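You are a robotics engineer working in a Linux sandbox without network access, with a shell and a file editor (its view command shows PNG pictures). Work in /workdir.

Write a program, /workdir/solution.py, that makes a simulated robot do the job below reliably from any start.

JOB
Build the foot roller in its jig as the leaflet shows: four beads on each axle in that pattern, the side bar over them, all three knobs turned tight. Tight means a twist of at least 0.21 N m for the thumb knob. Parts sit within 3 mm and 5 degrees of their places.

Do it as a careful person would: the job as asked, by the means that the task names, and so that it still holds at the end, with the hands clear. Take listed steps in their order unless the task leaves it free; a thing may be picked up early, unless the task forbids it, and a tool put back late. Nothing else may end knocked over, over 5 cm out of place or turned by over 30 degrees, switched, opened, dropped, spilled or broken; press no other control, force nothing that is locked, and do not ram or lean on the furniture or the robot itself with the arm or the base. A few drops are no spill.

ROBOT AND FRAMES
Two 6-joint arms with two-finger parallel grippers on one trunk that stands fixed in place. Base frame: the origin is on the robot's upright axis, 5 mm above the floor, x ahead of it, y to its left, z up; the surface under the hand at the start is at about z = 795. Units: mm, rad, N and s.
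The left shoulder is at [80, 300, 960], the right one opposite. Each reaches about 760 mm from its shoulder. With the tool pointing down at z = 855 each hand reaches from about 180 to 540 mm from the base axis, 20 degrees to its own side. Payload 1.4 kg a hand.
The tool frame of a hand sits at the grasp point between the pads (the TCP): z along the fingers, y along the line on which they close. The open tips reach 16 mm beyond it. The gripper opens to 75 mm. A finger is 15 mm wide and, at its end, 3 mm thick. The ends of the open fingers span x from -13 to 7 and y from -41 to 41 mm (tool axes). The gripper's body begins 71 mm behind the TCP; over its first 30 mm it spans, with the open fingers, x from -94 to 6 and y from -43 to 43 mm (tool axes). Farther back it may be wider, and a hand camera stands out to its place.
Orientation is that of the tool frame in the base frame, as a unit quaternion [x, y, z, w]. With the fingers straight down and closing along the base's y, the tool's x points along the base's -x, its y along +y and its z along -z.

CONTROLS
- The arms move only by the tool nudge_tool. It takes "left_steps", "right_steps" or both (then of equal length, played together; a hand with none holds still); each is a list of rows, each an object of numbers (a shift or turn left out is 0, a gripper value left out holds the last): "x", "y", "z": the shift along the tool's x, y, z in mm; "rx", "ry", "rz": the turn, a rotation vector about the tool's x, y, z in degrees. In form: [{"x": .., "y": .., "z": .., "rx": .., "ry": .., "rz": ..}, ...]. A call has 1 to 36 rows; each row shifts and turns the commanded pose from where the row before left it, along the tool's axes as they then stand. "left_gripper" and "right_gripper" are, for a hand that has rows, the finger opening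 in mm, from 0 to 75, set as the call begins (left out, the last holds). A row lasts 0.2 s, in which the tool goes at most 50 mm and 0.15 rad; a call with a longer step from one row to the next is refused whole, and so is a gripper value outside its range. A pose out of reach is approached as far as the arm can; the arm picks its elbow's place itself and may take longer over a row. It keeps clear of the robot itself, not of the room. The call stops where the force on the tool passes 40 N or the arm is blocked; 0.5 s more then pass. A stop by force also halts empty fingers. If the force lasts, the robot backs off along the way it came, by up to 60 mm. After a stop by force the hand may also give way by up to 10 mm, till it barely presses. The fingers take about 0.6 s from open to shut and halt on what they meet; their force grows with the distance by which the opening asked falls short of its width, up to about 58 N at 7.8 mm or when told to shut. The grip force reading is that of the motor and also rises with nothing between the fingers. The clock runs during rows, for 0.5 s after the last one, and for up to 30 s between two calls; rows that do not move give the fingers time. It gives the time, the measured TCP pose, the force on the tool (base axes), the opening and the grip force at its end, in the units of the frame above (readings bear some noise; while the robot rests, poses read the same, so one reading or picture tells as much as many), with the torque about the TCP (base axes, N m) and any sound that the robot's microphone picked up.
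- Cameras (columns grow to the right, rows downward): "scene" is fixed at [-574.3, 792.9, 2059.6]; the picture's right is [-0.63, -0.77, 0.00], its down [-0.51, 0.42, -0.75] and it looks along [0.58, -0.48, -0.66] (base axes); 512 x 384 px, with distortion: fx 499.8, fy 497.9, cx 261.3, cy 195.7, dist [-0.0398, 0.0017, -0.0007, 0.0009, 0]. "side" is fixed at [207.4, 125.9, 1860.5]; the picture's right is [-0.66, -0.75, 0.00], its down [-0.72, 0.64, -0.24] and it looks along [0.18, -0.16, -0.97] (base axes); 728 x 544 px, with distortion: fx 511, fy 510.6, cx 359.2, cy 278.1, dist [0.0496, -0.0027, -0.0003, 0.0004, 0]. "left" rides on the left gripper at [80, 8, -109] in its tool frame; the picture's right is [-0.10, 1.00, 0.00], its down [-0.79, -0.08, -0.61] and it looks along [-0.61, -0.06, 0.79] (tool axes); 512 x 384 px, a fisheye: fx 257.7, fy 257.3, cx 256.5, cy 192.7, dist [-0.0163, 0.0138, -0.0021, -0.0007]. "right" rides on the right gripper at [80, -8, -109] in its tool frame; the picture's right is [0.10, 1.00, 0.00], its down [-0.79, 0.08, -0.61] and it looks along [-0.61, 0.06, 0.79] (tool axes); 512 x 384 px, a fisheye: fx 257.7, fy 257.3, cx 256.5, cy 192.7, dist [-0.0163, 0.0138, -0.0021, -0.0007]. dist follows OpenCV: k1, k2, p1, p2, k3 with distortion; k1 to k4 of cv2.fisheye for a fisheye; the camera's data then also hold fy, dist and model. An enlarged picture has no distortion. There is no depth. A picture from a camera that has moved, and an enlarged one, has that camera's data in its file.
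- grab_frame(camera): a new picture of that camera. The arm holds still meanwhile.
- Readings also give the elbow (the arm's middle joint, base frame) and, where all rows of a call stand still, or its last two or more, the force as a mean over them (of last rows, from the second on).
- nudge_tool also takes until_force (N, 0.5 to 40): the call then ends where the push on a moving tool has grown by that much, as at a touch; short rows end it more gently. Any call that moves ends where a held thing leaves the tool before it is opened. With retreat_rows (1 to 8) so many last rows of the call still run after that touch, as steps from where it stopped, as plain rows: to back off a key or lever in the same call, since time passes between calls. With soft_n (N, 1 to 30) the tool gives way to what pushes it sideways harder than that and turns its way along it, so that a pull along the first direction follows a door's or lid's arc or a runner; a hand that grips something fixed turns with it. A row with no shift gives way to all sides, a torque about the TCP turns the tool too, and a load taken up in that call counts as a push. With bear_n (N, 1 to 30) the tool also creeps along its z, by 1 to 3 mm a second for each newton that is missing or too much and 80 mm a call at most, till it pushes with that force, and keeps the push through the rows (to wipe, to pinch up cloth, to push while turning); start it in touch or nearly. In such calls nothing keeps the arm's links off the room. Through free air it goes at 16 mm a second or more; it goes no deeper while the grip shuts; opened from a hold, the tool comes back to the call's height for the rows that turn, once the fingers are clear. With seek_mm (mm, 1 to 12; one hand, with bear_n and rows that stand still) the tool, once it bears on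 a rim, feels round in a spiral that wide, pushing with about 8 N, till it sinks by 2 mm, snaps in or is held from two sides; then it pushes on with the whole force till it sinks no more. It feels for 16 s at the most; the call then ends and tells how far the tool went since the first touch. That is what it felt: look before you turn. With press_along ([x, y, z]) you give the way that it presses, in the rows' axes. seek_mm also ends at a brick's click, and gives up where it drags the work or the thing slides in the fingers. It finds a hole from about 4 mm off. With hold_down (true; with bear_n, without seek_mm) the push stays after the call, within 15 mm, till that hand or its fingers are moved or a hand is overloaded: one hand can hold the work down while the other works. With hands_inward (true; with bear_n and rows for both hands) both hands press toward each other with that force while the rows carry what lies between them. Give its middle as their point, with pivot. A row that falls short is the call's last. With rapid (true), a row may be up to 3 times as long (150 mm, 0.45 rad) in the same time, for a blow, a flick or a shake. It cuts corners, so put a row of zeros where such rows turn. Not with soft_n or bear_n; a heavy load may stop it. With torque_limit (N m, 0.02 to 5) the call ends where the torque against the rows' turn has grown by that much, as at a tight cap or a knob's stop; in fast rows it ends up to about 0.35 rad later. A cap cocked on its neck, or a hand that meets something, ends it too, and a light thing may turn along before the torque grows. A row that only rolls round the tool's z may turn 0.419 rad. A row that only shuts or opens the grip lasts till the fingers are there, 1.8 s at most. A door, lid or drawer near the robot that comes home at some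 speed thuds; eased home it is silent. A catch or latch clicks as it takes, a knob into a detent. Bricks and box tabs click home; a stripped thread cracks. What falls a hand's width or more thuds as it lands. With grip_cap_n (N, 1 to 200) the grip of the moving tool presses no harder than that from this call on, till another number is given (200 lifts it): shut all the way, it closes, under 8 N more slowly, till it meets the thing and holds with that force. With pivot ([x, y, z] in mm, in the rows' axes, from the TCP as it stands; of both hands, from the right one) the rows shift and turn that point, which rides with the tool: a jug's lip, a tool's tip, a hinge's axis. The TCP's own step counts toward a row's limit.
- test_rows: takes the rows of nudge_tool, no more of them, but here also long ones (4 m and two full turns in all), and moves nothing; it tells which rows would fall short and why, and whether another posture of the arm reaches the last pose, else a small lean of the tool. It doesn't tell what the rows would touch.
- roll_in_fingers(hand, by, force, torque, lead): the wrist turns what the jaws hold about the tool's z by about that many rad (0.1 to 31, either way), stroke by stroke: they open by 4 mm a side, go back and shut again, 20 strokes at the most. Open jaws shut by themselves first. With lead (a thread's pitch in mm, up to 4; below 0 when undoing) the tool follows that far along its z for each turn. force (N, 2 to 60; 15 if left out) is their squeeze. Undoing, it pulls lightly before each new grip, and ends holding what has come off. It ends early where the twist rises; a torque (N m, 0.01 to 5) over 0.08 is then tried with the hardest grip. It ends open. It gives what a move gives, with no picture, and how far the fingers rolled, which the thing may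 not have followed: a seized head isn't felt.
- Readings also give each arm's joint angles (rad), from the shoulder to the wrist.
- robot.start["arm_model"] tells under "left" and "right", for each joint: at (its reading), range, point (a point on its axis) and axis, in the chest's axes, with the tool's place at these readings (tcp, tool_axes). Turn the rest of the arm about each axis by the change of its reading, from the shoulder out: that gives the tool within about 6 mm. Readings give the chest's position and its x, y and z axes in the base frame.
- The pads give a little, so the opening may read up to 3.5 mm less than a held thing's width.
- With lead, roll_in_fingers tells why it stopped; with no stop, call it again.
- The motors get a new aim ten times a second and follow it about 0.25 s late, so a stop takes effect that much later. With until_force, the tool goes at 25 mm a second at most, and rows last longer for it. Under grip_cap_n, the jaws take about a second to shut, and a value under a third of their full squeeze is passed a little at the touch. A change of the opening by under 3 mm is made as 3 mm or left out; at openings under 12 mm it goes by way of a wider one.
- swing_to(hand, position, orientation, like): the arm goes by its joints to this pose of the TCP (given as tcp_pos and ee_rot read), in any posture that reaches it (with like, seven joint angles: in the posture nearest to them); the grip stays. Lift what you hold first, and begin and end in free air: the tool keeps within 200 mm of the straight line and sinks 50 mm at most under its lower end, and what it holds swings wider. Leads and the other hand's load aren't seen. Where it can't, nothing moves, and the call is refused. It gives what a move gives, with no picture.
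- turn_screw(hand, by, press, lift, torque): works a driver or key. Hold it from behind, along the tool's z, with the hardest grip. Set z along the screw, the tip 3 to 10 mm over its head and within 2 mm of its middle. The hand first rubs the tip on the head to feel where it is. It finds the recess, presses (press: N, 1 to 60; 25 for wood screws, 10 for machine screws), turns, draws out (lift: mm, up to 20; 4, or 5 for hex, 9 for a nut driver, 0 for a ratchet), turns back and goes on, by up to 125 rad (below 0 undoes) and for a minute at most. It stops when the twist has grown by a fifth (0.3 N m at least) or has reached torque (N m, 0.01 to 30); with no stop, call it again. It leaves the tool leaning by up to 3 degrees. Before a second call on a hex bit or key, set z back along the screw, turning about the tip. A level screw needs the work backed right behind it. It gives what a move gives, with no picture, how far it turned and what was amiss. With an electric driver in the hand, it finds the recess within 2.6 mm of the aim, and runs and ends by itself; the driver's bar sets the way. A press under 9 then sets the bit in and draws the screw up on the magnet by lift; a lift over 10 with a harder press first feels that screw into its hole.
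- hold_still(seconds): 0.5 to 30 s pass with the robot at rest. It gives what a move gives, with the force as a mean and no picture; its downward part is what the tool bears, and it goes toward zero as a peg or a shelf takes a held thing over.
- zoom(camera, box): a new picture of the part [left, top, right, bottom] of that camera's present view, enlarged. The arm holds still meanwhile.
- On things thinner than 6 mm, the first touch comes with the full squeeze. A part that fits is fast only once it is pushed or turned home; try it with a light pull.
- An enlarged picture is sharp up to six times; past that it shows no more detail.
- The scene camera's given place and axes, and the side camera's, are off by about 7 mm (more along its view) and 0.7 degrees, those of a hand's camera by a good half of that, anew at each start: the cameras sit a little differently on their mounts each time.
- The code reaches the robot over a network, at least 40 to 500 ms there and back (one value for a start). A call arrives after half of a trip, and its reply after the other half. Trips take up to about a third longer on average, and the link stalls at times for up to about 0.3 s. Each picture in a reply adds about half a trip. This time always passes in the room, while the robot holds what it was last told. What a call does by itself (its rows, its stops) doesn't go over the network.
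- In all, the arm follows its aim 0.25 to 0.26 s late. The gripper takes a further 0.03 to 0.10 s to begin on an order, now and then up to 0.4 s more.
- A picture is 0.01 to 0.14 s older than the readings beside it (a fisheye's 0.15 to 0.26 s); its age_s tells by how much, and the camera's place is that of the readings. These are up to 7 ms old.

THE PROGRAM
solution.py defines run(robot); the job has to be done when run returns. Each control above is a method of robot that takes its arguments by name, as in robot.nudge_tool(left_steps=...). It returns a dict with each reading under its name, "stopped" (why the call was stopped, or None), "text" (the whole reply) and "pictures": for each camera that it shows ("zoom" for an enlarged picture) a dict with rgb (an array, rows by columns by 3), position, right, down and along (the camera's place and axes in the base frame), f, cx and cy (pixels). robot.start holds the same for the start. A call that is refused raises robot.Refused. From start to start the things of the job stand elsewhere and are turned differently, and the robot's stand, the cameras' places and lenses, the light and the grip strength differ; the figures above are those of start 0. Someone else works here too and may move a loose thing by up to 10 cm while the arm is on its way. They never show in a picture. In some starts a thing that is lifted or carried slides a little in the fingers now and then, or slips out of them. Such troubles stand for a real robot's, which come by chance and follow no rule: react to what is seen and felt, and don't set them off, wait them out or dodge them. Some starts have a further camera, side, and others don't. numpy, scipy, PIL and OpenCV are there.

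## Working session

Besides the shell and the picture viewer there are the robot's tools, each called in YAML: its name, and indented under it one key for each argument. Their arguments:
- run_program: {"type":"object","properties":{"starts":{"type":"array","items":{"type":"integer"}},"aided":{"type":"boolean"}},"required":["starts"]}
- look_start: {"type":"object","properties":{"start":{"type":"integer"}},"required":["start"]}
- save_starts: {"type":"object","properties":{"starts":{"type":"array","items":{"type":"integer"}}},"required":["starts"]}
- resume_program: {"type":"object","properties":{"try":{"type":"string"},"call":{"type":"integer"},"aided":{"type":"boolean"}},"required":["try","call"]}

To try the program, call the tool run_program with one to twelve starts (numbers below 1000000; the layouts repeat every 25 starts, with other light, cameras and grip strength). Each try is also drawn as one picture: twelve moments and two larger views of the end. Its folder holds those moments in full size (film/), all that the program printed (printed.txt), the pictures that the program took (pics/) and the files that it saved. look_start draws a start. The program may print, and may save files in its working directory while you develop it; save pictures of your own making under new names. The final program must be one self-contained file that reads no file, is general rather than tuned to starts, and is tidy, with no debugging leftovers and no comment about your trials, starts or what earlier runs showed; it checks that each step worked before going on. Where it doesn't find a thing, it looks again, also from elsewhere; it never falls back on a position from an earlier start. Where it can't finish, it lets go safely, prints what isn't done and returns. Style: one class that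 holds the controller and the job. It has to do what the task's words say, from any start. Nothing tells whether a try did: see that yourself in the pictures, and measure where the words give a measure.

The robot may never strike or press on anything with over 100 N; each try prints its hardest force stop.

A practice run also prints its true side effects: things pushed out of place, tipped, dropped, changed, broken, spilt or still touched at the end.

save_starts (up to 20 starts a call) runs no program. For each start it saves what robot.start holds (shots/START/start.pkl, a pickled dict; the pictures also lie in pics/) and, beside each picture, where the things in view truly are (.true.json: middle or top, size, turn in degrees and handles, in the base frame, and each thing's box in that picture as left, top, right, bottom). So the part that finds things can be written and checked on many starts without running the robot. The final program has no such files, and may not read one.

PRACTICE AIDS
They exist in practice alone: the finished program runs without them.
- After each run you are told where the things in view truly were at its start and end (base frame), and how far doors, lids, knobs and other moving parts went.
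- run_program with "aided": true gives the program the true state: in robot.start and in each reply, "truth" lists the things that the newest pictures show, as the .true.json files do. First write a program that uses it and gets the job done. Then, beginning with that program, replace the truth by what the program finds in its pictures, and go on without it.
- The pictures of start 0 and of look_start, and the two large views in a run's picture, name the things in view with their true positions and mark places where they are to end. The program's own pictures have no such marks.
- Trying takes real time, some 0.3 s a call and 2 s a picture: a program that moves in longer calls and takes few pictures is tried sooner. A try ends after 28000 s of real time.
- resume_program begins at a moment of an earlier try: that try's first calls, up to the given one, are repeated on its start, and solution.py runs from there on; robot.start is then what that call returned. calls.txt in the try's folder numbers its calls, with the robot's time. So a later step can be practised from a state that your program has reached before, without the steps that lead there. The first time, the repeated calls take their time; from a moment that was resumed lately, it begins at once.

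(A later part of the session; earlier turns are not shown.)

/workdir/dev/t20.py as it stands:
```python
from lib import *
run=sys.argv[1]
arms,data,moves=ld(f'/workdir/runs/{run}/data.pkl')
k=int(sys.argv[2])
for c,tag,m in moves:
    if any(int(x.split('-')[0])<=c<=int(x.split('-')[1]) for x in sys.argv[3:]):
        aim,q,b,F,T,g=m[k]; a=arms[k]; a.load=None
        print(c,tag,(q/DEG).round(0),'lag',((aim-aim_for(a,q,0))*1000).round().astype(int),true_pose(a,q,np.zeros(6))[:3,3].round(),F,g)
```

```bash
cd /workdir/dev; export OMP_NUM_THREADS=1; sed -n '/^\[396 /,/^\[412 /p' ../runs/031_start52/log.txt | cut -c1-150; python3 t20.py 031_start52 0 399-409; echo; grep "parts\|take \(l\|r\).*T(\|set_down\|PRINT" ../runs/031_start53/log.txt | cut -c1-200 | tail -12; echo; grep "parts\|set_down\|PRINT\|STEP 1[0-5]" ../runs/031_start66/log.txt | cut -c1-460
```

```text
[396 775]   fit@395 height_of 0.30 [-0.1 0.4 -0.0 | 0.1 0.2 -0.2] [60.2 -0.1 64.8] [ 1.3 -0.4 -1.4  0.6  0.  -0.5]
[396 775] CK STEP 9 smooth bead t=1739
[396 775] take left s(280,218,13 t0) lean 40 head -67 merit 9.8
[407 801]   settle False 5 [0.6 1.5 0.3 | -6.8 0.8 -1.8]
[409 804]   fit@401 take 0.72 [0.0 0.0 0.0 | 1.6 -0.3 0.6]
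[409 804] PRINT Looking again, as the fingers missed the smooth bead.
[413 809]   fit@412 height_of 0.10 [0.0 0.1 0.0 | 0.3 0.1 2.5] [ 0.1 -0.3 93.5] [-1.7  1.6 -1.1 -0.3  2.6 -2.9]
[415 809]   fit@414 height_of 0.10 [0.1 0.1 0.0 | 0.2 0.1 2.3] [ 0.1 -0.2 93.3] [-1.8  1.7 -1.1 -1.3  0.4 -1.2]
[513 993] parts T(376,-366,19 t0)/0.68 B(368,-97,25 t0)/0.63 s(278,218,13 t0)/0.61 T(303,-30,21 t0)/0.59 T(538,96,10 t9)/0.51 g(279,-242,21 t30)/0.50 
[513 993] take right s(278,218,13 t0) lean 30 head 73 merit 9.3
[521 1039]   settle True 1 [-0.0 0.6 0.1 | -0.3 -0.4 -0.6]
[524 1044]   fit@524 see_load 0.62 [-0.4 -0.0 -0.0 | -0.2 -0.1 0.6]
[524 1044]   fit@519 take 0.76 [0.0 0.0 0.0 | -0.2 1.1 -0.3]
[524 1044]  gap 40.9 load [-0.5   0.01 -0.86 -0.    0.04  5.77]
[528 1057]  way lean 30 head 46 low 0 sweep 0 merit -0.4 eye [240. 121. 279.]
[531 1058]   fit@530 see_load 0.61 [0.2 -0.0 -0.1 | -0.3 0.1 -0.5] [  3.2  -0.2 150.1] [ 0.1 -0.3 -1.  -0.3 -0.  -0.5]
[534 1062]   settle True 3 [-0.1 0.2 3.5 | -0.6 0.8 0.3]
[535 1065]   sink 16.0 [-2.3, -0.8, -0.3]
[537 1065]   fit@536 see_load 0.56 [0.1 0.5 0.1 | -0.2 0.3 0.1] [  1.3   0.1 131.3] [-0.3  0.1 -0.7 -0.4  0.7 -0.7]
[540 1068]   fit@539 see_load 0.54 [-0.7 -0.1 -0.0 | 0.6 -1.0 -0.4] [ -2.7  -1.2 124.7] [-0.2  0.1 -0.8  0.7 -0.2 -1.1]
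[541 1070]   settle True 1 [-0.1 0.4 0.3 | -0.3 -0.1 -0.3]
[542 1073]   sink 15.0 [-1.4, -0.9, -1.2]
[544 1073]   fit@543 see_load 0.53 [0.4 -0.2 -0.2 | -0.1 0.7 0.4] [  0.2   0.4 108.1] [-0.   0.3 -0.8 -0.1 -0.  -0.4]
[549 1081]   fit@548 height_of 0.52 [0.0 0.1 0.0 | -0.3 -0.1 0.4] [-0.1  0.3 91.4] [-0.2  0.3 -0.7 -0.1  0.1 -0.2]
[549 1081] CK STEP 10 grooved bead t=2114
[549 1081] take right g(383,247,12 t0) lean 45 head 61 merit 9.3
[555 1101]   settle True 0 [0.1 -0.1 -0.0 | 1.2 0.8 0.9]
[558 1106]   fit@558 see_load 0.58 [-0.1 -0.3 -0.0 | 1.2 -0.1 0.7]
[558 1106]   fit@554 take 0.63 [-0.1 0.0 -0.0 | 0.8 0.6 -0.4]
[558 1106]  gap 40.9 load [-0.71  0.   -0.7   2.97  0.02  6.15]
[562 1120]  way lean 45 head 46 low 0 sweep 0 merit -0.8 eye [246.  59. 280.]
[565 1121]   fit@564 see_load 0.55 [-0.2 0.1 -0.0 | 0.2 0.2 -0.6] [-57.7   0.5 150.8] [-0.3 -0.3 -0.7  0.4  0.1 -0.6]
[566 1124]   settle True 1 [-0.5 0.7 0.0 | -0.2 0.3 0.4]
[567 1126]   sink 15.1 [-0.6, -0.2, 0.8]
[569 1126]   fit@568 see_load 0.58 [-0.2 -0.1 0.0 | -0.3 -0.2 0.3] [-59.5  -0.3 132.6] [-0.1 -0.5 -0.9 -0.1 -0.1 -0.3]
[572 1129]   fit@571 see_load 0.55 [0.0 -0.0 0.0 | 0.3 0.2 -0.3] [-59.    0.1 125. ] [-0.2 -0.4 -0.9  0.4  0.2 -0.6]
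[573 1132]   settle True 1 [-0.6 0.4 -0.3 | 0.3 -0.6 0.2]
[574 1135]   sink 14.9 [-1.5, -0.1, 0.7]
[576 1135]   fit@575 see_load 0.48 [0.0 0.2 0.0 | 0.1 -0.1 0.4] [-60.4  -0.1 108.7] [-0.6  0.1 -0.6  0.2 -0.5 -0.1]
[581 1143]   fit@580 height_of 0.45 [-0.0 -0.1 -0.0 | -0.1 -0.6 0.2] [-60.5   0.2  91.2] [-0.7  0.3 -0.5  0.4 -0.8 -0.7]
[581 1143] CK STEP 11 grooved bead t=2205
[581 1143] take right g(279,-242,21 t30) lean 20 head 4 merit 11.7
[589 1189]   settle True 2 [-0.0 -0.4 -0.6 | -1.0 -0.3 -1.0]
[592 1194]   fit@592 see_load 0.56 [0.1 0.9 0.1 | -0.2 -0.3 -1.0]
[592 1194]   fit@586 take 0.76 [-0.4 0.7 -0.4 | 0.1 -0.3 0.9]
[592 1194]  gap 40.9 load [ 0.32 -0.01 -0.95 -0.84  0.01  5.14]
[592 1194] set_down g(400,-240,21 t0)
[595 1203]   settle True 0 [-0.1 0.1 0.1 | -0.2 1.0 -0.3]
[596 1205]   sink 3.7 [-1.8, -0.4, 0.8]
[598 1208] take right g(400,-240,21 t0) lean 30 head 10 merit 11.1
[603 1220]   settle True 1 [-0.1 -0.4 0.2 | 0.9 1.0 -0.5]
[606 1224]   fit@606 see_load 0.61 [-0.3 0.5 0.0 | 0.0 1.0 0.2]
[606 1224]   fit@601 take 0.79 [0.1 -0.1 -0.0 | -1.6 1.0 0.9]
[606 1224]  gap 40.9 load [-0.51  0.   -0.86  0.85  0.09  4.89]
[610 1236]  way lean 31 head 46 low 0 sweep 0 merit -0.3 eye [233. 181. 277.]
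[613 1237]   fit@612 see_load 0.55 [0.0 -0.1 -0.0 | -0.2 -0.6 -0.5] [ 59.5   0.  148. ] [ 0.2  0.1 -0.4 -0.4 -0.8 -0.4]
[613 1237]   settle True 0 [0.0 0.2 -0.2 | -0.0 -0.5 1.0]
[614 1242]   sink 14.9 [-1.1, -0.6, -0.3]
[616 1242]   fit@615 see_load 0.53 [0.1 0.0 -0.0 | 0.0 0.2 0.4] [ 59.7  -0.4 133.5] [ 0.2  0.3 -0.4 -0.3 -0.5 -0. ]
[619 1245]   fit@618 see_load 0.56 [-0.0 0.0 -0.0 | 0.4 0.2 -0.6] [ 59.6  -0.7 124.4] [ 0.   0.7 -0.1 -0.  -0.4 -0.6]
[619 1245]   settle True 0 [0.0 0.1 -0.1 | 0.7 -0.3 1.4]
[620 1249]   sink 16.4 [-2.4, -1.4, -0.6]
[622 1249]   fit@621 see_load 0.48 [0.2 -0.1 0.0 | -0.4 0.5 0.5] [ 59.8  -0.  108.5] [ 0.5  0.4 -0.6 -0.8 -0.4  0.1]
[627 1257]   fit@626 height_of 0.44 [-0.1 0.0 -0.0 | -0.3 -0.6 0.2] [59.4  0.4 91.2] [ 1.2 -0.8 -1.4 -0.3 -0.3 -0.2]
[627 1257] CK STEP 12 side bar t=2436
[627 1257] take left B(368,-97,25 t0) lean 45 head -84 merit 11.2
[635 1276]   settle True 2 [1.2 -0.4 0.6 | -0.3 0.9 0.5]
[637 1280] STOP stopped in row 8 (left hand): the held thing left the tool; the commanded pose is now the measured one
[637 1280] TEXT stopped in row 8 (left hand): the held thing left the tool; the commanded pose is now the measured one
[638 1281]   fit@632 take 0.79 [-0.3 -0.1 -0.0 | 0.7 -2.1 0.4]
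[638 1281] PRINT Looking again, as the side bar left the fingers.
[642 1288]   fit@641 height_of 0.10 [-0.1 -0.0 0.0 | 0.0 0.1 7.0] [  0.1  -0.  121. ] [-1.2  0.3 -1.5 -1.7 -1.1 -1.2]
[644 1288]   fit@643 height_of 0.10 [-0.2 -0.0 0.0 | 0.1 0.0 6.9] [  0.   -0.1 120.9] [-1.2  0.2 -1.5 -1.6 -0.9 -1.2]
[738 1468] parts B(369,-99,25 t0)/0.66 T(375,-366,19 t0)/0.64 T(303,-31,21 t0)/0.60 T(538,96,10 t0)/0.45
[738 1468] take left B(369,-99,25 t0) lean 45 head -84 merit 11.2
[744 1505]   settle True 0 [0.1 -0.1 0.0 | -1.0 -0.6 -0.0]
[747 1509]   fit@747 see_load 0.49 [-0.1 0.1 0.2 | -0.1 -1.2 -0.2]
[747 1509]   fit@743 take 0.78 [-0.4 -0.0 0.1 | 1.5 -1.5 0.4]
[747 1509]  gap 54.6 load [-0.1 0.5 179.8 | 7.3 0.7 1.2]
[751 1520]  way lean 45 head -84 low 0 sweep 0 merit -1.9 eye [ 199. -167.  178.]
[754 1521]   fit@753 see_load 0.56 [0.1 -0.1 -0.2 | -2.1 0.1 -1.4] [  1.4   0.6 148.2] [-1.7  0.1 -1.5 -0.5  0.  -0.3]
[755 1524]   settle True 1 [0.2 -0.2 0.1 | 0.5 0.5 1.3]
[757 1524]   fit@756 see_load 0.53 [-0.0 0.4 0.1 | -0.3 0.0 0.2] [  0.5  -0.1 143.5] [-2.3  0.1 -1.3 -0.2  0.1 -0.3]
[757 1524]   settle True 0 [0.2 0.2 0.2 | 0.1 0.6 1.5]
[758 1530]   sink 10.3 [0.5, 0.2, -1.1]
[760 1530]   fit@759 see_load 0.48 [-0.0 -0.1 0.0 | 0.5 0.2 0.3] [ -0.   -0.8 133.5] [-1.7  0.4 -0.9 -0.2  0.1 -0.3]
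[761 1534]   stir 1 [0.3 0.3 -0.1 | -1.7 1.0 -9.5]
[763 1534]   fit@762 see_load 0.39 [0.5 -0.7 0.6 | 1.7 -0.6 -0.9] [  0.4  -0.8 123.1] [-0.8  0.  -0.7 -0.6  0.2 -0.2]
[768 1543]   fit@767 height_of 0.42 [-0.3 -0.2 -0.0 | -0.2 0.6 -0.6] [  0.6   0.1 113.4] [-2.3  0.7 -0.2 -0.8  0.3 -0.3]
[768 1543] CK STEP 13 thumb knob t=2773
[768 1543] take right T(375,-366,19 t0) lean 30 head -11 merit 11.9
[775 1566]   settle True 1 [-0.4 -0.5 0.5 | 0.3 0.4 -0.2]
[778 1570]   fit@778 see_load 0.52 [0.1 2.1 0.1 | -3.3 1.1 1.6]
[778 1570]   fit@773 take 0.60 [-0.0 0.2 0.0 | -0.2 -0.1 0.8]
[778 1570]  gap 29.1 load [-0.54 -0.   -0.84  5.3  -0.09  6.84]
[782 1582]  way lean 33 head 46 low 0 sweep 70 merit -4.3 eye [269. 152. 296.]
[785 1583]   fit@784 see_load 0.47 [2.7 -2.6 0.1 | 2.1 1.9 -2.1] [  2.   -2.4 147.6] [-1.   2.2  0.7 -0.1 -0.5 -0.6]
[786 1587]   settle True 1 [1.0 -0.6 1.4 | 0.1 0.1 -0.0]
[788 1587]   fit@787 see_load 0.44 [-0.3 0.5 0.2 | 0.1 0.2 0.1] [  0.1  -0.  145.6] [-0.9  2.1  0.6 -0.3 -0.6 -0.2]
[788 1587]   settle True 0 [0.7 -0.2 1.6 | 0.1 0.2 0.1]
[789 1592]   sink 7.7 [-2.4, -1.5, 2.3]
[791 1592]   fit@790 see_load 0.42 [1.4 -1.1 0.2 | -0.2 -0.1 1.1] [  0.2  -0.3 139. ] [-1.1  1.9  0.6 -0.5 -0.8  1. ]
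[792 1598]   twist 70 0.06 g 29.1
[796 1601]   fit@795 height_of 0.36 [0.1 0.0 0.0 | 0.1 0.8 5.8] [  0.8  -0.2 139.3] [-1.1  2.   0.6 -1.4  0.2  0.3]
[803 1626]   twist 140 0.03 g 28.6
[807 1640]   twist 140 0.06 g 28.8
[811 1654]   twist 140 0.06 g 29.1
[815 1668]   twist 140 0.04 g 28.8
[819 1682]   twist 140 0.05 g 28.6
[822 1683]   fit@821 height_of 0.54 [0.2 0.5 0.0 | 0.4 0.3 3.3] [  0.3  -0.4 136.8] [-0.5  1.7 -0.1 -0.4 -0.3 -0.7]
[825 1698]   twist 140 0.02 g 29.1
[829 1712]   twist 140 0.05 g 28.8
[833 1726]   twist 140 0.04 g 28.6
[837 1740]   twist 140 0.05 g 28.8
[841 1754]   twist 140 0.06 g 29.1
[844 1756]   fit@843 height_of 0.50 [0.4 0.1 -0.0 | 0.4 0.1 1.2] [  0.1  -0.4 134.7] [-0.5  2.1  0.1 -0.4 -0.3 -0.6]
[847 1770]   twist 140 0.06 g 28.8
[853 1782]   twist 23 0.03 g 28.6
[854 1784]   twist 23 0.04 g 28.6
[855 1786]   twist 23 0.04 g 28.6
[856 1788]   twist 23 0.09 g 28.6
[857 1790]   twist 23 0.11 g 28.6
[858 1792]   twist 23 0.03 g 28.6
[863 1804]   twist 23 0.01 g 29.1
[864 1806]   twist 23 0.07 g 29.1
[865 1808]   twist 23 0.12 g 29.1
[866 1809]   twist 23 0.06 g 29.1
[867 1811]   twist 23 0.10 g 29.1
[868 1814]   twist 23 0.03 g 29.1
[873 1825]   twist 23 0.08 g 28.8
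[874 1827]   twist 23 0.08 g 28.8
[875 1829]   twist 23 0.08 g 28.6
[876 1831]   twist 23 0.05 g 28.6
[877 1833]   twist 23 0.06 g 28.6
[878 1835]   twist 23 0.00 g 28.6
[882 1845]   twist 23 0.06 g 28.6
[883 1847]   twist 23 0.08 g 28.6
[884 1849]   twist 23 0.09 g 28.6
[885 1851]   twist 23 0.05 g 28.6
[886 1852]   twist 23 0.07 g 28.6
[887 1854]   twist 23 0.11 g 28.6
[890 1856]   fit@889 height_of 0.53 [0.1 -0.2 -0.0 | 0.3 0.4 -0.4] [  0.4  -0.4 133.1] [-0.8  2.   0.2 -0.4 -0.6 -0.7]
[901 1873]   settle False 10 [-0.5 0.6 4.6 | -0.5 0.7 2.8]
[903 1876]   twist 23 0.36 g 28.3
[904 1878]   twist 23 0.41 g 28.0
[905 1881]   twist 23 0.49 g 27.7
[912 1892]   twist 23 0.61 g 28.8
[916 1894]   fit@915 height_of 0.54 [0.2 0.0 0.0 | 0.5 0.7 -0.4] [  0.6  -0.6 133.1] [-0.5  2.4  0.2  0.6 -0.2 -1. ]
[916 1894] CK STEP 14 thumb knob t=3787
[916 1894] take right T(303,-31,21 t0) lean 30 head 52 merit 11.8
[921 1908]   settle True 1 [0.0 -0.2 -0.5 | 0.3 -0.2 0.3]
[924 1912]   fit@924 see_load 0.54 [-1.9 0.9 -0.1 | -0.6 -1.6 0.9]
[924 1912]   fit@919 take 0.63 [-0.2 0.1 0.0 | -1.2 0.3 0.1]
[924 1912]  gap 28.8 load [-0.53  0.01 -0.85  4.17 -0.01  8.93]
[928 1925]  way lean 32 head 46 low 0 sweep 70 merit -3.7 eye [275.  93. 295.]
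[931 1926]   fit@930 see_load 0.42 [1.5 -1.4 -0.1 | 2.0 2.1 -1.8] [-56.5  -2.2 147.9] [ 0.9 -1.6 -0.9 -0.2 -0.9  0.2]
[933 1930]   settle True 2 [0.5 -0.8 -1.5 | 0.3 0.0 0.9]
[935 1930]   fit@934 see_load 0.46 [0.0 0.2 -0.0 | 0.3 -0.1 0.2] [-60.3  -0.3 146.6] [ 0.8 -1.3 -0.7 -0.1 -1.4  0.7]
[935 1930]   settle True 0 [0.5 -0.6 -1.5 | 0.5 -0.1 1.1]
[936 1934]   sink 7.3 [-4.1, -0.7, 2.8]
[938 1934]   fit@937 see_load 0.40 [-0.5 0.7 -0.1 | -0.5 -0.2 -0.0] [-60.1   0.  139.3] [ 0.3 -1.3 -1.  -0.8 -1.1  1.2]
[939 1940]   twist 70 0.05 g 28.8
[943 1943]   fit@942 height_of 0.46 [-0.0 0.2 0.0 | -0.4 0.3 5.8] [-59.7   0.4 139.3] [-0.7  0.4  0.1 -0.4 -0.3 -0.2]
[951 1969]   twist 140 0.03 g 28.6
[955 1983]   twist 140 0.07 g 28.8
[959 1997]   twist 140 0.05 g 29.1
[963 2011]   twist 140 0.03 g 28.8
[969 2027]   twist 140 0.03 g 28.8
[972 2028]   fit@971 height_of 0.59 [0.5 0.3 -0.0 | -0.1 0.1 3.5] [-59.9   0.1 137. ] [-1.7  2.7  0.6 -0.2 -1.1 -0.6]
[975 2043]   twist 140 0.08 g 29.1
[979 2057]   twist 140 0.05 g 28.8
[983 2071]   twist 140 0.05 g 28.6
[987 2085]   twist 140 0.02 g 28.8
[991 2099]   twist 140 0.04 g 29.1
[994 2100]   fit@993 height_of 0.46 [0.1 0.2 -0.0 | -0.2 0.2 1.3] [-59.8   0.2 134.8] [-1.8  2.8  0.6 -0.4 -1.1 -0.6]
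[997 2115]   twist 140 0.05 g 28.6
[1001 2129]   twist 140 0.07 g 28.8
[1005 2139]   twist 23 0.06 g 29.1
[1006 2141]   twist 23 0.08 g 29.1
[1007 2143]   twist 23 0.08 g 29.1
[1008 2145]   twist 23 0.10 g 29.1
[1009 2147]   twist 23 0.04 g 29.1
[1010 2149]   twist 23 0.00 g 29.1
[1014 2159]   twist 23 0.04 g 28.8
[1015 2161]   twist 23 0.09 g 28.8
[1016 2163]   twist 23 0.05 g 28.8
[1017 2165]   twist 23 0.06 g 28.8
[1018 2167]   twist 23 0.04 g 28.8
[1019 2169]   twist 23 0.05 g 28.8
[1023 2179]   twist 23 0.05 g 28.6
[1024 2181]   twist 23 0.04 g 28.6
[1025 2183]   twist 23 0.04 g 28.6
[1026 2185]   twist 23 0.07 g 28.6
[1027 2187]   twist 23 0.11 g 28.6
[1028 2189]   twist 23 0.05 g 28.6
[1031 2190]   fit@1030 height_of 0.53 [0.2 0.6 -0.0 | -0.0 0.2 -0.5] [-59.8   0.  133. ] [-1.7  2.8  0.7 -0.4 -1.4 -0.7]
[1034 2201]   twist 23 0.45 g 28.8
[1035 2203]   twist 23 0.51 g 28.6
[1040 2211]   twist 23 0.71 g 28.8
[1044 2214]   fit@1043 height_of 0.45 [0.1 -0.0 -0.0 | -0.2 -0.3 -0.1] [-60.3   0.3 133.4] [-1.9  2.8  0.8  0.4 -2.2 -0.5]
[1044 2214] CK STEP 15 thumb knob t=4722
[1044 2214] take right T(538,96,10 t0) lean 45 head 16 merit 11.1
[1048 2227]   settle True 0 [0.2 0.0 0.1 | 0.5 0.1 1.3]
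[1051 2231]   fit@1051 see_load 0.60 [-0.6 1.0 -0.2 | -3.1 -1.1 0.8]
[1051 2231]   fit@1047 take 0.51 [-0.0 0.0 -0.0 | -0.6 -0.1 0.4]
[1051 2231]  gap 28.8 load [-0.72  0.01 -0.69  8.04 -0.02  6.94]
[1055 2243]  way lean 46 head 56 low 0 sweep 70 merit -3.9 eye [153. 188. 296.]
[1058 2244]   fit@1057 see_load 0.48 [0.8 -0.8 -0.1 | 1.1 2.5 -0.7] [ 65.3   0.1 148.9] [-0.7  1.6  0.3 -0.3  0.1 -0.1]
[1060 2248]   settle True 2 [-0.6 -0.2 -1.4 | -0.6 -0.3 0.5]
[1062 2248]   fit@1061 see_load 0.45 [0.3 -0.5 -0.1 | 0.1 -0.5 -0.1] [ 59.3   0.6 145.9] [-0.6  1.5  0.3 -0.4 -1.2  0. ]
[1065 2252]   settle True 3 [0.6 1.0 -4.9 | 0.1 0.1 -1.8]
[1067 2252]   fit@1066 see_load 0.50 [0.0 -0.0 -0.1 | 0.3 -0.3 -0.8] [ 59.7  -0.5 143. ] [-0.6  1.5  0.2  0.1 -0.8 -0.9]
[1068 2255]   settle True 1 [0.8 0.9 -5.2 | 0.2 -0.1 -1.2]
[1070 2255]   fit@1069 see_load 0.50 [0.0 0.1 -0.1 | 0.0 0.0 0.4] [ 59.7  -0.4 144.8] [-0.9  1.8  0.6  0.2 -0.6 -0.5]
[1070 2255]   settle True 0 [0.8 0.9 -5.3 | 0.2 -0.1 -0.7]
[1071 2260]   sink 6.0 [-4.0, -2.2, 1.9]
[1073 2260]   fit@1072 see_load 0.47 [-0.2 -1.3 -0.1 | -0.4 0.3 0.3] [ 60.2  -0.4 139. ] [-1.4  1.7  0.5 -0.3 -0.4  0.2]
[1074 2266]   twist 70 0.06 g 28.6
[1078 2268]   fit@1077 height_of 0.49 [0.0 0.0 -0.0 | -0.2 0.6 5.6] [ 60.6   0.1 139.1] [-0.6  1.7  0.4 -1.9 -0.  -0.1]
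[1085 2293]   twist 130 0.09 g 29.1
[1089 2307]   twist 130 0.06 g 28.8
[1094 2321]   twist 130 0.08 g 28.8
[1100 2336]   twist 130 0.05 g 28.6
[1105 2350]   twist 130 0.07 g 28.8
[1108 2352]   fit@1107 height_of 0.40 [-0.0 0.0 -0.0 | 0.1 0.1 3.8] [ 60.1  -0.1 137.3] [-2.   1.4 -1.5 -1.8 -0.5 -1.1]
[1111 2366]   twist 130 0.03 g 28.6
[1117 2381]   twist 130 0.06 g 28.3
[1123 2397]   twist 130 0.05 g 28.8
[1129 2412]   twist 130 0.06 g 28.6
[1138 2430]   twist 130 0.07 g 28.6
[1141 2431]   fit@1140 height_of 0.32 [0.2 -0.2 -0.0 | -0.0 0.1 1.6] [ 60.1   0.  135.1] [-1.2  1.2  0.  -1.6 -0.8 -1.1]
[1149 2451]   twist 130 0.07 g 28.6
[1157 2468]   twist 130 0.10 g 27.4
[1163 2479]   twist 22 0.10 g 28.8
[1164 2481]   twist 22 0.10 g 28.8
[1165 2483]   twist 22 0.05 g 28.8
[1166 2485]   twist 22 0.08 g 28.8
[1167 2486]   twist 22 0.09 g 28.8
[1168 2488]   twist 22 0.08 g 28.8
[1179 2505]   twist 22 0.06 g 28.6
[1180 2506]   twist 22 0.06 g 28.6
[1181 2508]   twist 22 0.07 g 28.6
[1182 2510]   twist 22 0.05 g 28.6
[1183 2512]   twist 22 0.06 g 28.6
[1184 2514]   twist 22 0.03 g 28.6
[1196 2530]   settle False 10 [-0.6 0.7 4.4 | 2.2 -1.8 5.3]
[1198 2533]   twist 22 0.03 g 27.7
[1199 2534]   twist 22 0.05 g 27.7
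[1200 2536]   twist 22 0.05 g 27.7
[1201 2538]   twist 22 0.07 g 27.7
[1202 2540]   twist 22 0.09 g 27.7
[1203 2542]   twist 22 0.07 g 27.7
[1206 2543]   fit@1205 height_of 0.29 [-0.3 -0.1 -0.0 | 0.2 -0.2 0.3] [ 59.8  -0.1 133.8] [-1.8  1.  -1.5 -1.6 -1.2 -0.8]
[1215 2559]   twist 22 0.08 g 28.3
[1216 2561]   twist 22 0.10 g 28.3
[1217 2563]   twist 22 0.07 g 28.3
[1218 2565]   twist 22 0.05 g 28.3
[1219 2566]   twist 22 0.06 g 28.3
[1220 2568]   twist 22 0.07 g 28.3
[1225 2579]   twist 22 0.06 g 28.8
[1226 2580]   twist 22 0.11 g 28.8
[1227 2582]   twist 22 0.41 g 28.8
[1228 2584]   twist 22 0.72 g 28.8
[1234 2594]   twist 22 0.58 g 29.1
[1238 2597]   fit@1237 height_of 0.36 [-0.0 0.0 -0.0 | 0.7 -0.1 -0.3] [ 59.9  -0.7 133.2] [-2.4 -1.9 -1.4 -2.7 -2.8 -0.4]
[1240 2605] PRINT The foot roller is built and its three knobs are tight.
[1240 2605] END t=5794
399 take [ -7. -25. 150.  28.  33.  54.] lag [ 15  -9  11 -13  22  21] [277. 220.  72.] [1.1, 0.1, 0.5] 56.3
400 take [ -7. -25. 150.  27.  33.  54.] lag [ 16 -11  12 -12  22  22] [277. 220.  72.] [1.3, 0.1, 1.1] 56.3
402 take [ -6. -16. 159.  11.  34.  55.] lag [ -6  14   7 -41   5   5] [274. 223.  17.] [-2.7, 0.3, 5.5] 56.0
403 take [ -6. -16. 159.  11.  33.  55.] lag [-11   3   4 -42 -22  -8] [273. 222.  17.] [-3.5, 3.9, 7.9] 56.0
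404 take [ -6. -16. 159.  11.  33.  55.] lag [-12   4   3 -42 -22  -1] [273. 221.  17.] [-2.8, 3.3, 7.7] 56.0
405 take [ -7. -16. 159.  11.  33.  54.] lag [ -9   4   4 -43 -17   1] [273. 221.  17.] [-1.4, 3.0, 6.4] 56.0
406 take [ -7. -16. 159.  11.  33.  54.] lag [-10  -1   3 -42 -20  -1] [273. 221.  17.] [-2.5, 2.0, 7.3] 56.0
407 take [ -7. -16. 159.  11.  32.  54.] lag [ -6   1   3 -43 -14  -1] [273. 221.  17.] [-2.6, 2.4, 6.1] 56.0
408 take [ -7. -16. 159.  11.  32.  54.] lag [-1  3  0 -3 -2  2] [273. 221.  18.] [0.5, -0.2, 1.8] 56.3
409 take [ -7. -25. 150.  29.  33.  54.] lag [ -3 -14 -17   5  -4  -5] [270. 222.  70.] [0.3, 0.3, -1.7] 56.3

[70 109] parts s(361,-421,13 t0)/0.86 B(376,-58,25 t0)/0.80 k(566,-98,17 t19)/0.79 s(405,270,13 t0)/0.78 k(270,36,19 t26)/0.76 k(294,-328,21 t0)/0.76 T(402,-191,19 t0)/0.72 k(557,-224,19 t28)/0.72 g(5
[522 988] take right T(402,-191,19 t0) lean 35 head 29 merit 11.8
[662 1323] take right T(263,104,11 t0) lean 15 head 22 merit 9.0
[797 1652] take left T(543,48,20 t0) lean 30 head 89 merit 3.1
[806 1704] set_down T(360,40,20 t0)
[812 1719] take right T(360,40,20 t0) lean 40 head 50 merit 11.8
[821 1743] PRINT Looking again, as the thumb knob lies too far askew in the fingers.
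[822 1745] set_down T(360,40,20 t0)
[935 1944] parts T(361,42,19 t0)/0.66
[935 1944] take right T(361,42,19 t0) lean 40 head 53 merit 11.8
[1070 2290] PRINT The foot roller is built and its three knobs are tight.

[70 117] parts s(517,239,13 t0)/0.73 B(423,-146,24 t0)/0.72 T(360,-95,19 t0)/0.68 s(378,-473,12 t0)/0.64 k(444,-315,21 t0)/0.63 k(338,-392,21 t0)/0.63 g(424,102,21 t0)/0.63 k(599,58,21 t0)/0.62 k(582,-13,21 t0)/0.62 T(330,-194,19 t0)/0.59 g(504,-411,21 t0)/0.57 g(394,174,17 t18)/0.55 g(342,-1,21 t0)/0.54 T(603,-242,10 t0)/0.53 g(589,-324,18 t29)/0.50 g(582,-415,19 t24)/0.47
[382 770] set_down s(400,40,21 t0)
[421 843] CK STEP 10 grooved bead t=1717
[430 868] PRINT Looking again, as the grooved bead left the fingers.
[535 1069] parts B(423,-146,23 t0)/0.67 T(359,-95,18 t0)/0.62 T(331,-194,18 t8)/0.57 g(394,174,16 t17)/0.48 T(603,-242,10 t9)/0.46 g(776,-261,27 t33)/0.37
[567 1158] CK STEP 11 grooved bead t=2176
[567 1158] PRINT Looking again, as no grooved bead is seen where a hand can take it.
[674 1372] parts B(423,-146,23 t0)/0.66 T(359,-95,19 t0)/0.61 T(604,-242,10 t13)/0.54 T(331,-194,19 t0)/0.54 g(650,-288,12 t0)/0.37
[706 1454] CK STEP 12 side bar t=2571
[777 1568] CK STEP 13 thumb knob t=2885
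[937 1934] CK STEP 14 thumb knob t=3946
[1061 2255] CK STEP 15 thumb knob t=4852
[1061 2255] PRINT Looking again, as no thumb knob is seen where a hand can take it.
[1168 2465] parts T(603,-242,9 t0)/0.51
[1319 2853] PRINT The foot roller is built and its three knobs are tight.
```

```bash
cd /workdir && ls && ls dev | head -150 && cat dev/mk.sh && wc -l src/*.py && diff -r src dev/src_031 | wc -l
```

```text
dev
pics
runs
shots
solution.py
src
start0
v
F0.pkl
F1.pkl
F12.pkl
F15.pkl
F18.pkl
F19.pkl
F20.pkl
F22.pkl
F23.pkl
F3.pkl
F5.pkl
F8.pkl
armfit.py
ba1.py
ba_006_start0.pkl
ba_006_start1.pkl
ba_006_start25.pkl
base.py
beadpairs.pkl
boxfit.py
cache
cal0.pkl
cal1.pkl
cam.py
d0.pkl
d1.pkl
d12.pkl
d15.pkl
d18.pkl
d19.pkl
d20.pkl
d22.pkl
d23.pkl
d3.pkl
d5.pkl
d8.pkl
e.py
ed.py
f0.pkl
f1.pkl
f12.pkl
f15.pkl
f18.pkl
f19.pkl
f20.pkl
f22.pkl
f23.pkl
f3.pkl
f5.pkl
f8.pkl
knobpairs.pkl
lib.py
lying.pkl
mk.sh
mont.py
mv.py
o1
o1.txt
o2
o2.txt
ortho.py
prep.py
reach.py
resume.txt
sc_023_start1.pkl
sc_023_start1.png
sc_023_start23.pkl
sc_023_start23.png
sc_027_start10.pkl
sc_027_start10.png
sc_027_start11.pkl
sc_027_start11.png
sc_027_start13.pkl
sc_027_start13.png
sc_027_start14.pkl
sc_027_start14.png
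sc_027_start16.pkl
sc_027_start16.png
sc_027_start17.pkl
sc_027_start17.png
sc_027_start21.pkl
sc_027_start21.png
sc_027_start24.pkl
sc_027_start24.png
sift1.py
src_023
src_028
src_029b
src_031
src_ctx3
stats.py
sv.py
sw1.pkl
sw2.pkl
sw6.pkl
t1.py
t10.py
t11.py
t12.py
t13.py
t14.py
t15.py
t16.py
t17.py
t18.py
t19.py
t2.py
t20.py
t21.py
t22.py
t23.py
t24.py
t25.py
t26.py
t27.py
t28.py
t29.py
t3.py
t30.py
t31.py
t32.py
t33.py
t34.py
t35.py
t36.py
t37.py
t38.py
t39.py
t4.py
t40.py
t41.py
t42.py
t43.py
t44.py
t45.py
t46.py
t47.py
t48.py
t49.py
t5.py
t50.py
t51.py
t52.py
t53.py
t6.py
t60.py
t61.py
t62.py
t63.py
t64.py
#!/bin/bash
cd /workdir; if [ -z "$1" ]; then cat src/*.py > solution.py; else cat src/*.py dev/x_dev.py dev/x_$1.py > solution.py; fi; python3 -c "import solution"
  399 src/a_geom.py
  142 src/b_shapes.py
  181 src/c_sight.py
  212 src/d_find.py
  252 src/e_plan.py
  553 src/f_job.py
 1739 total
185
```

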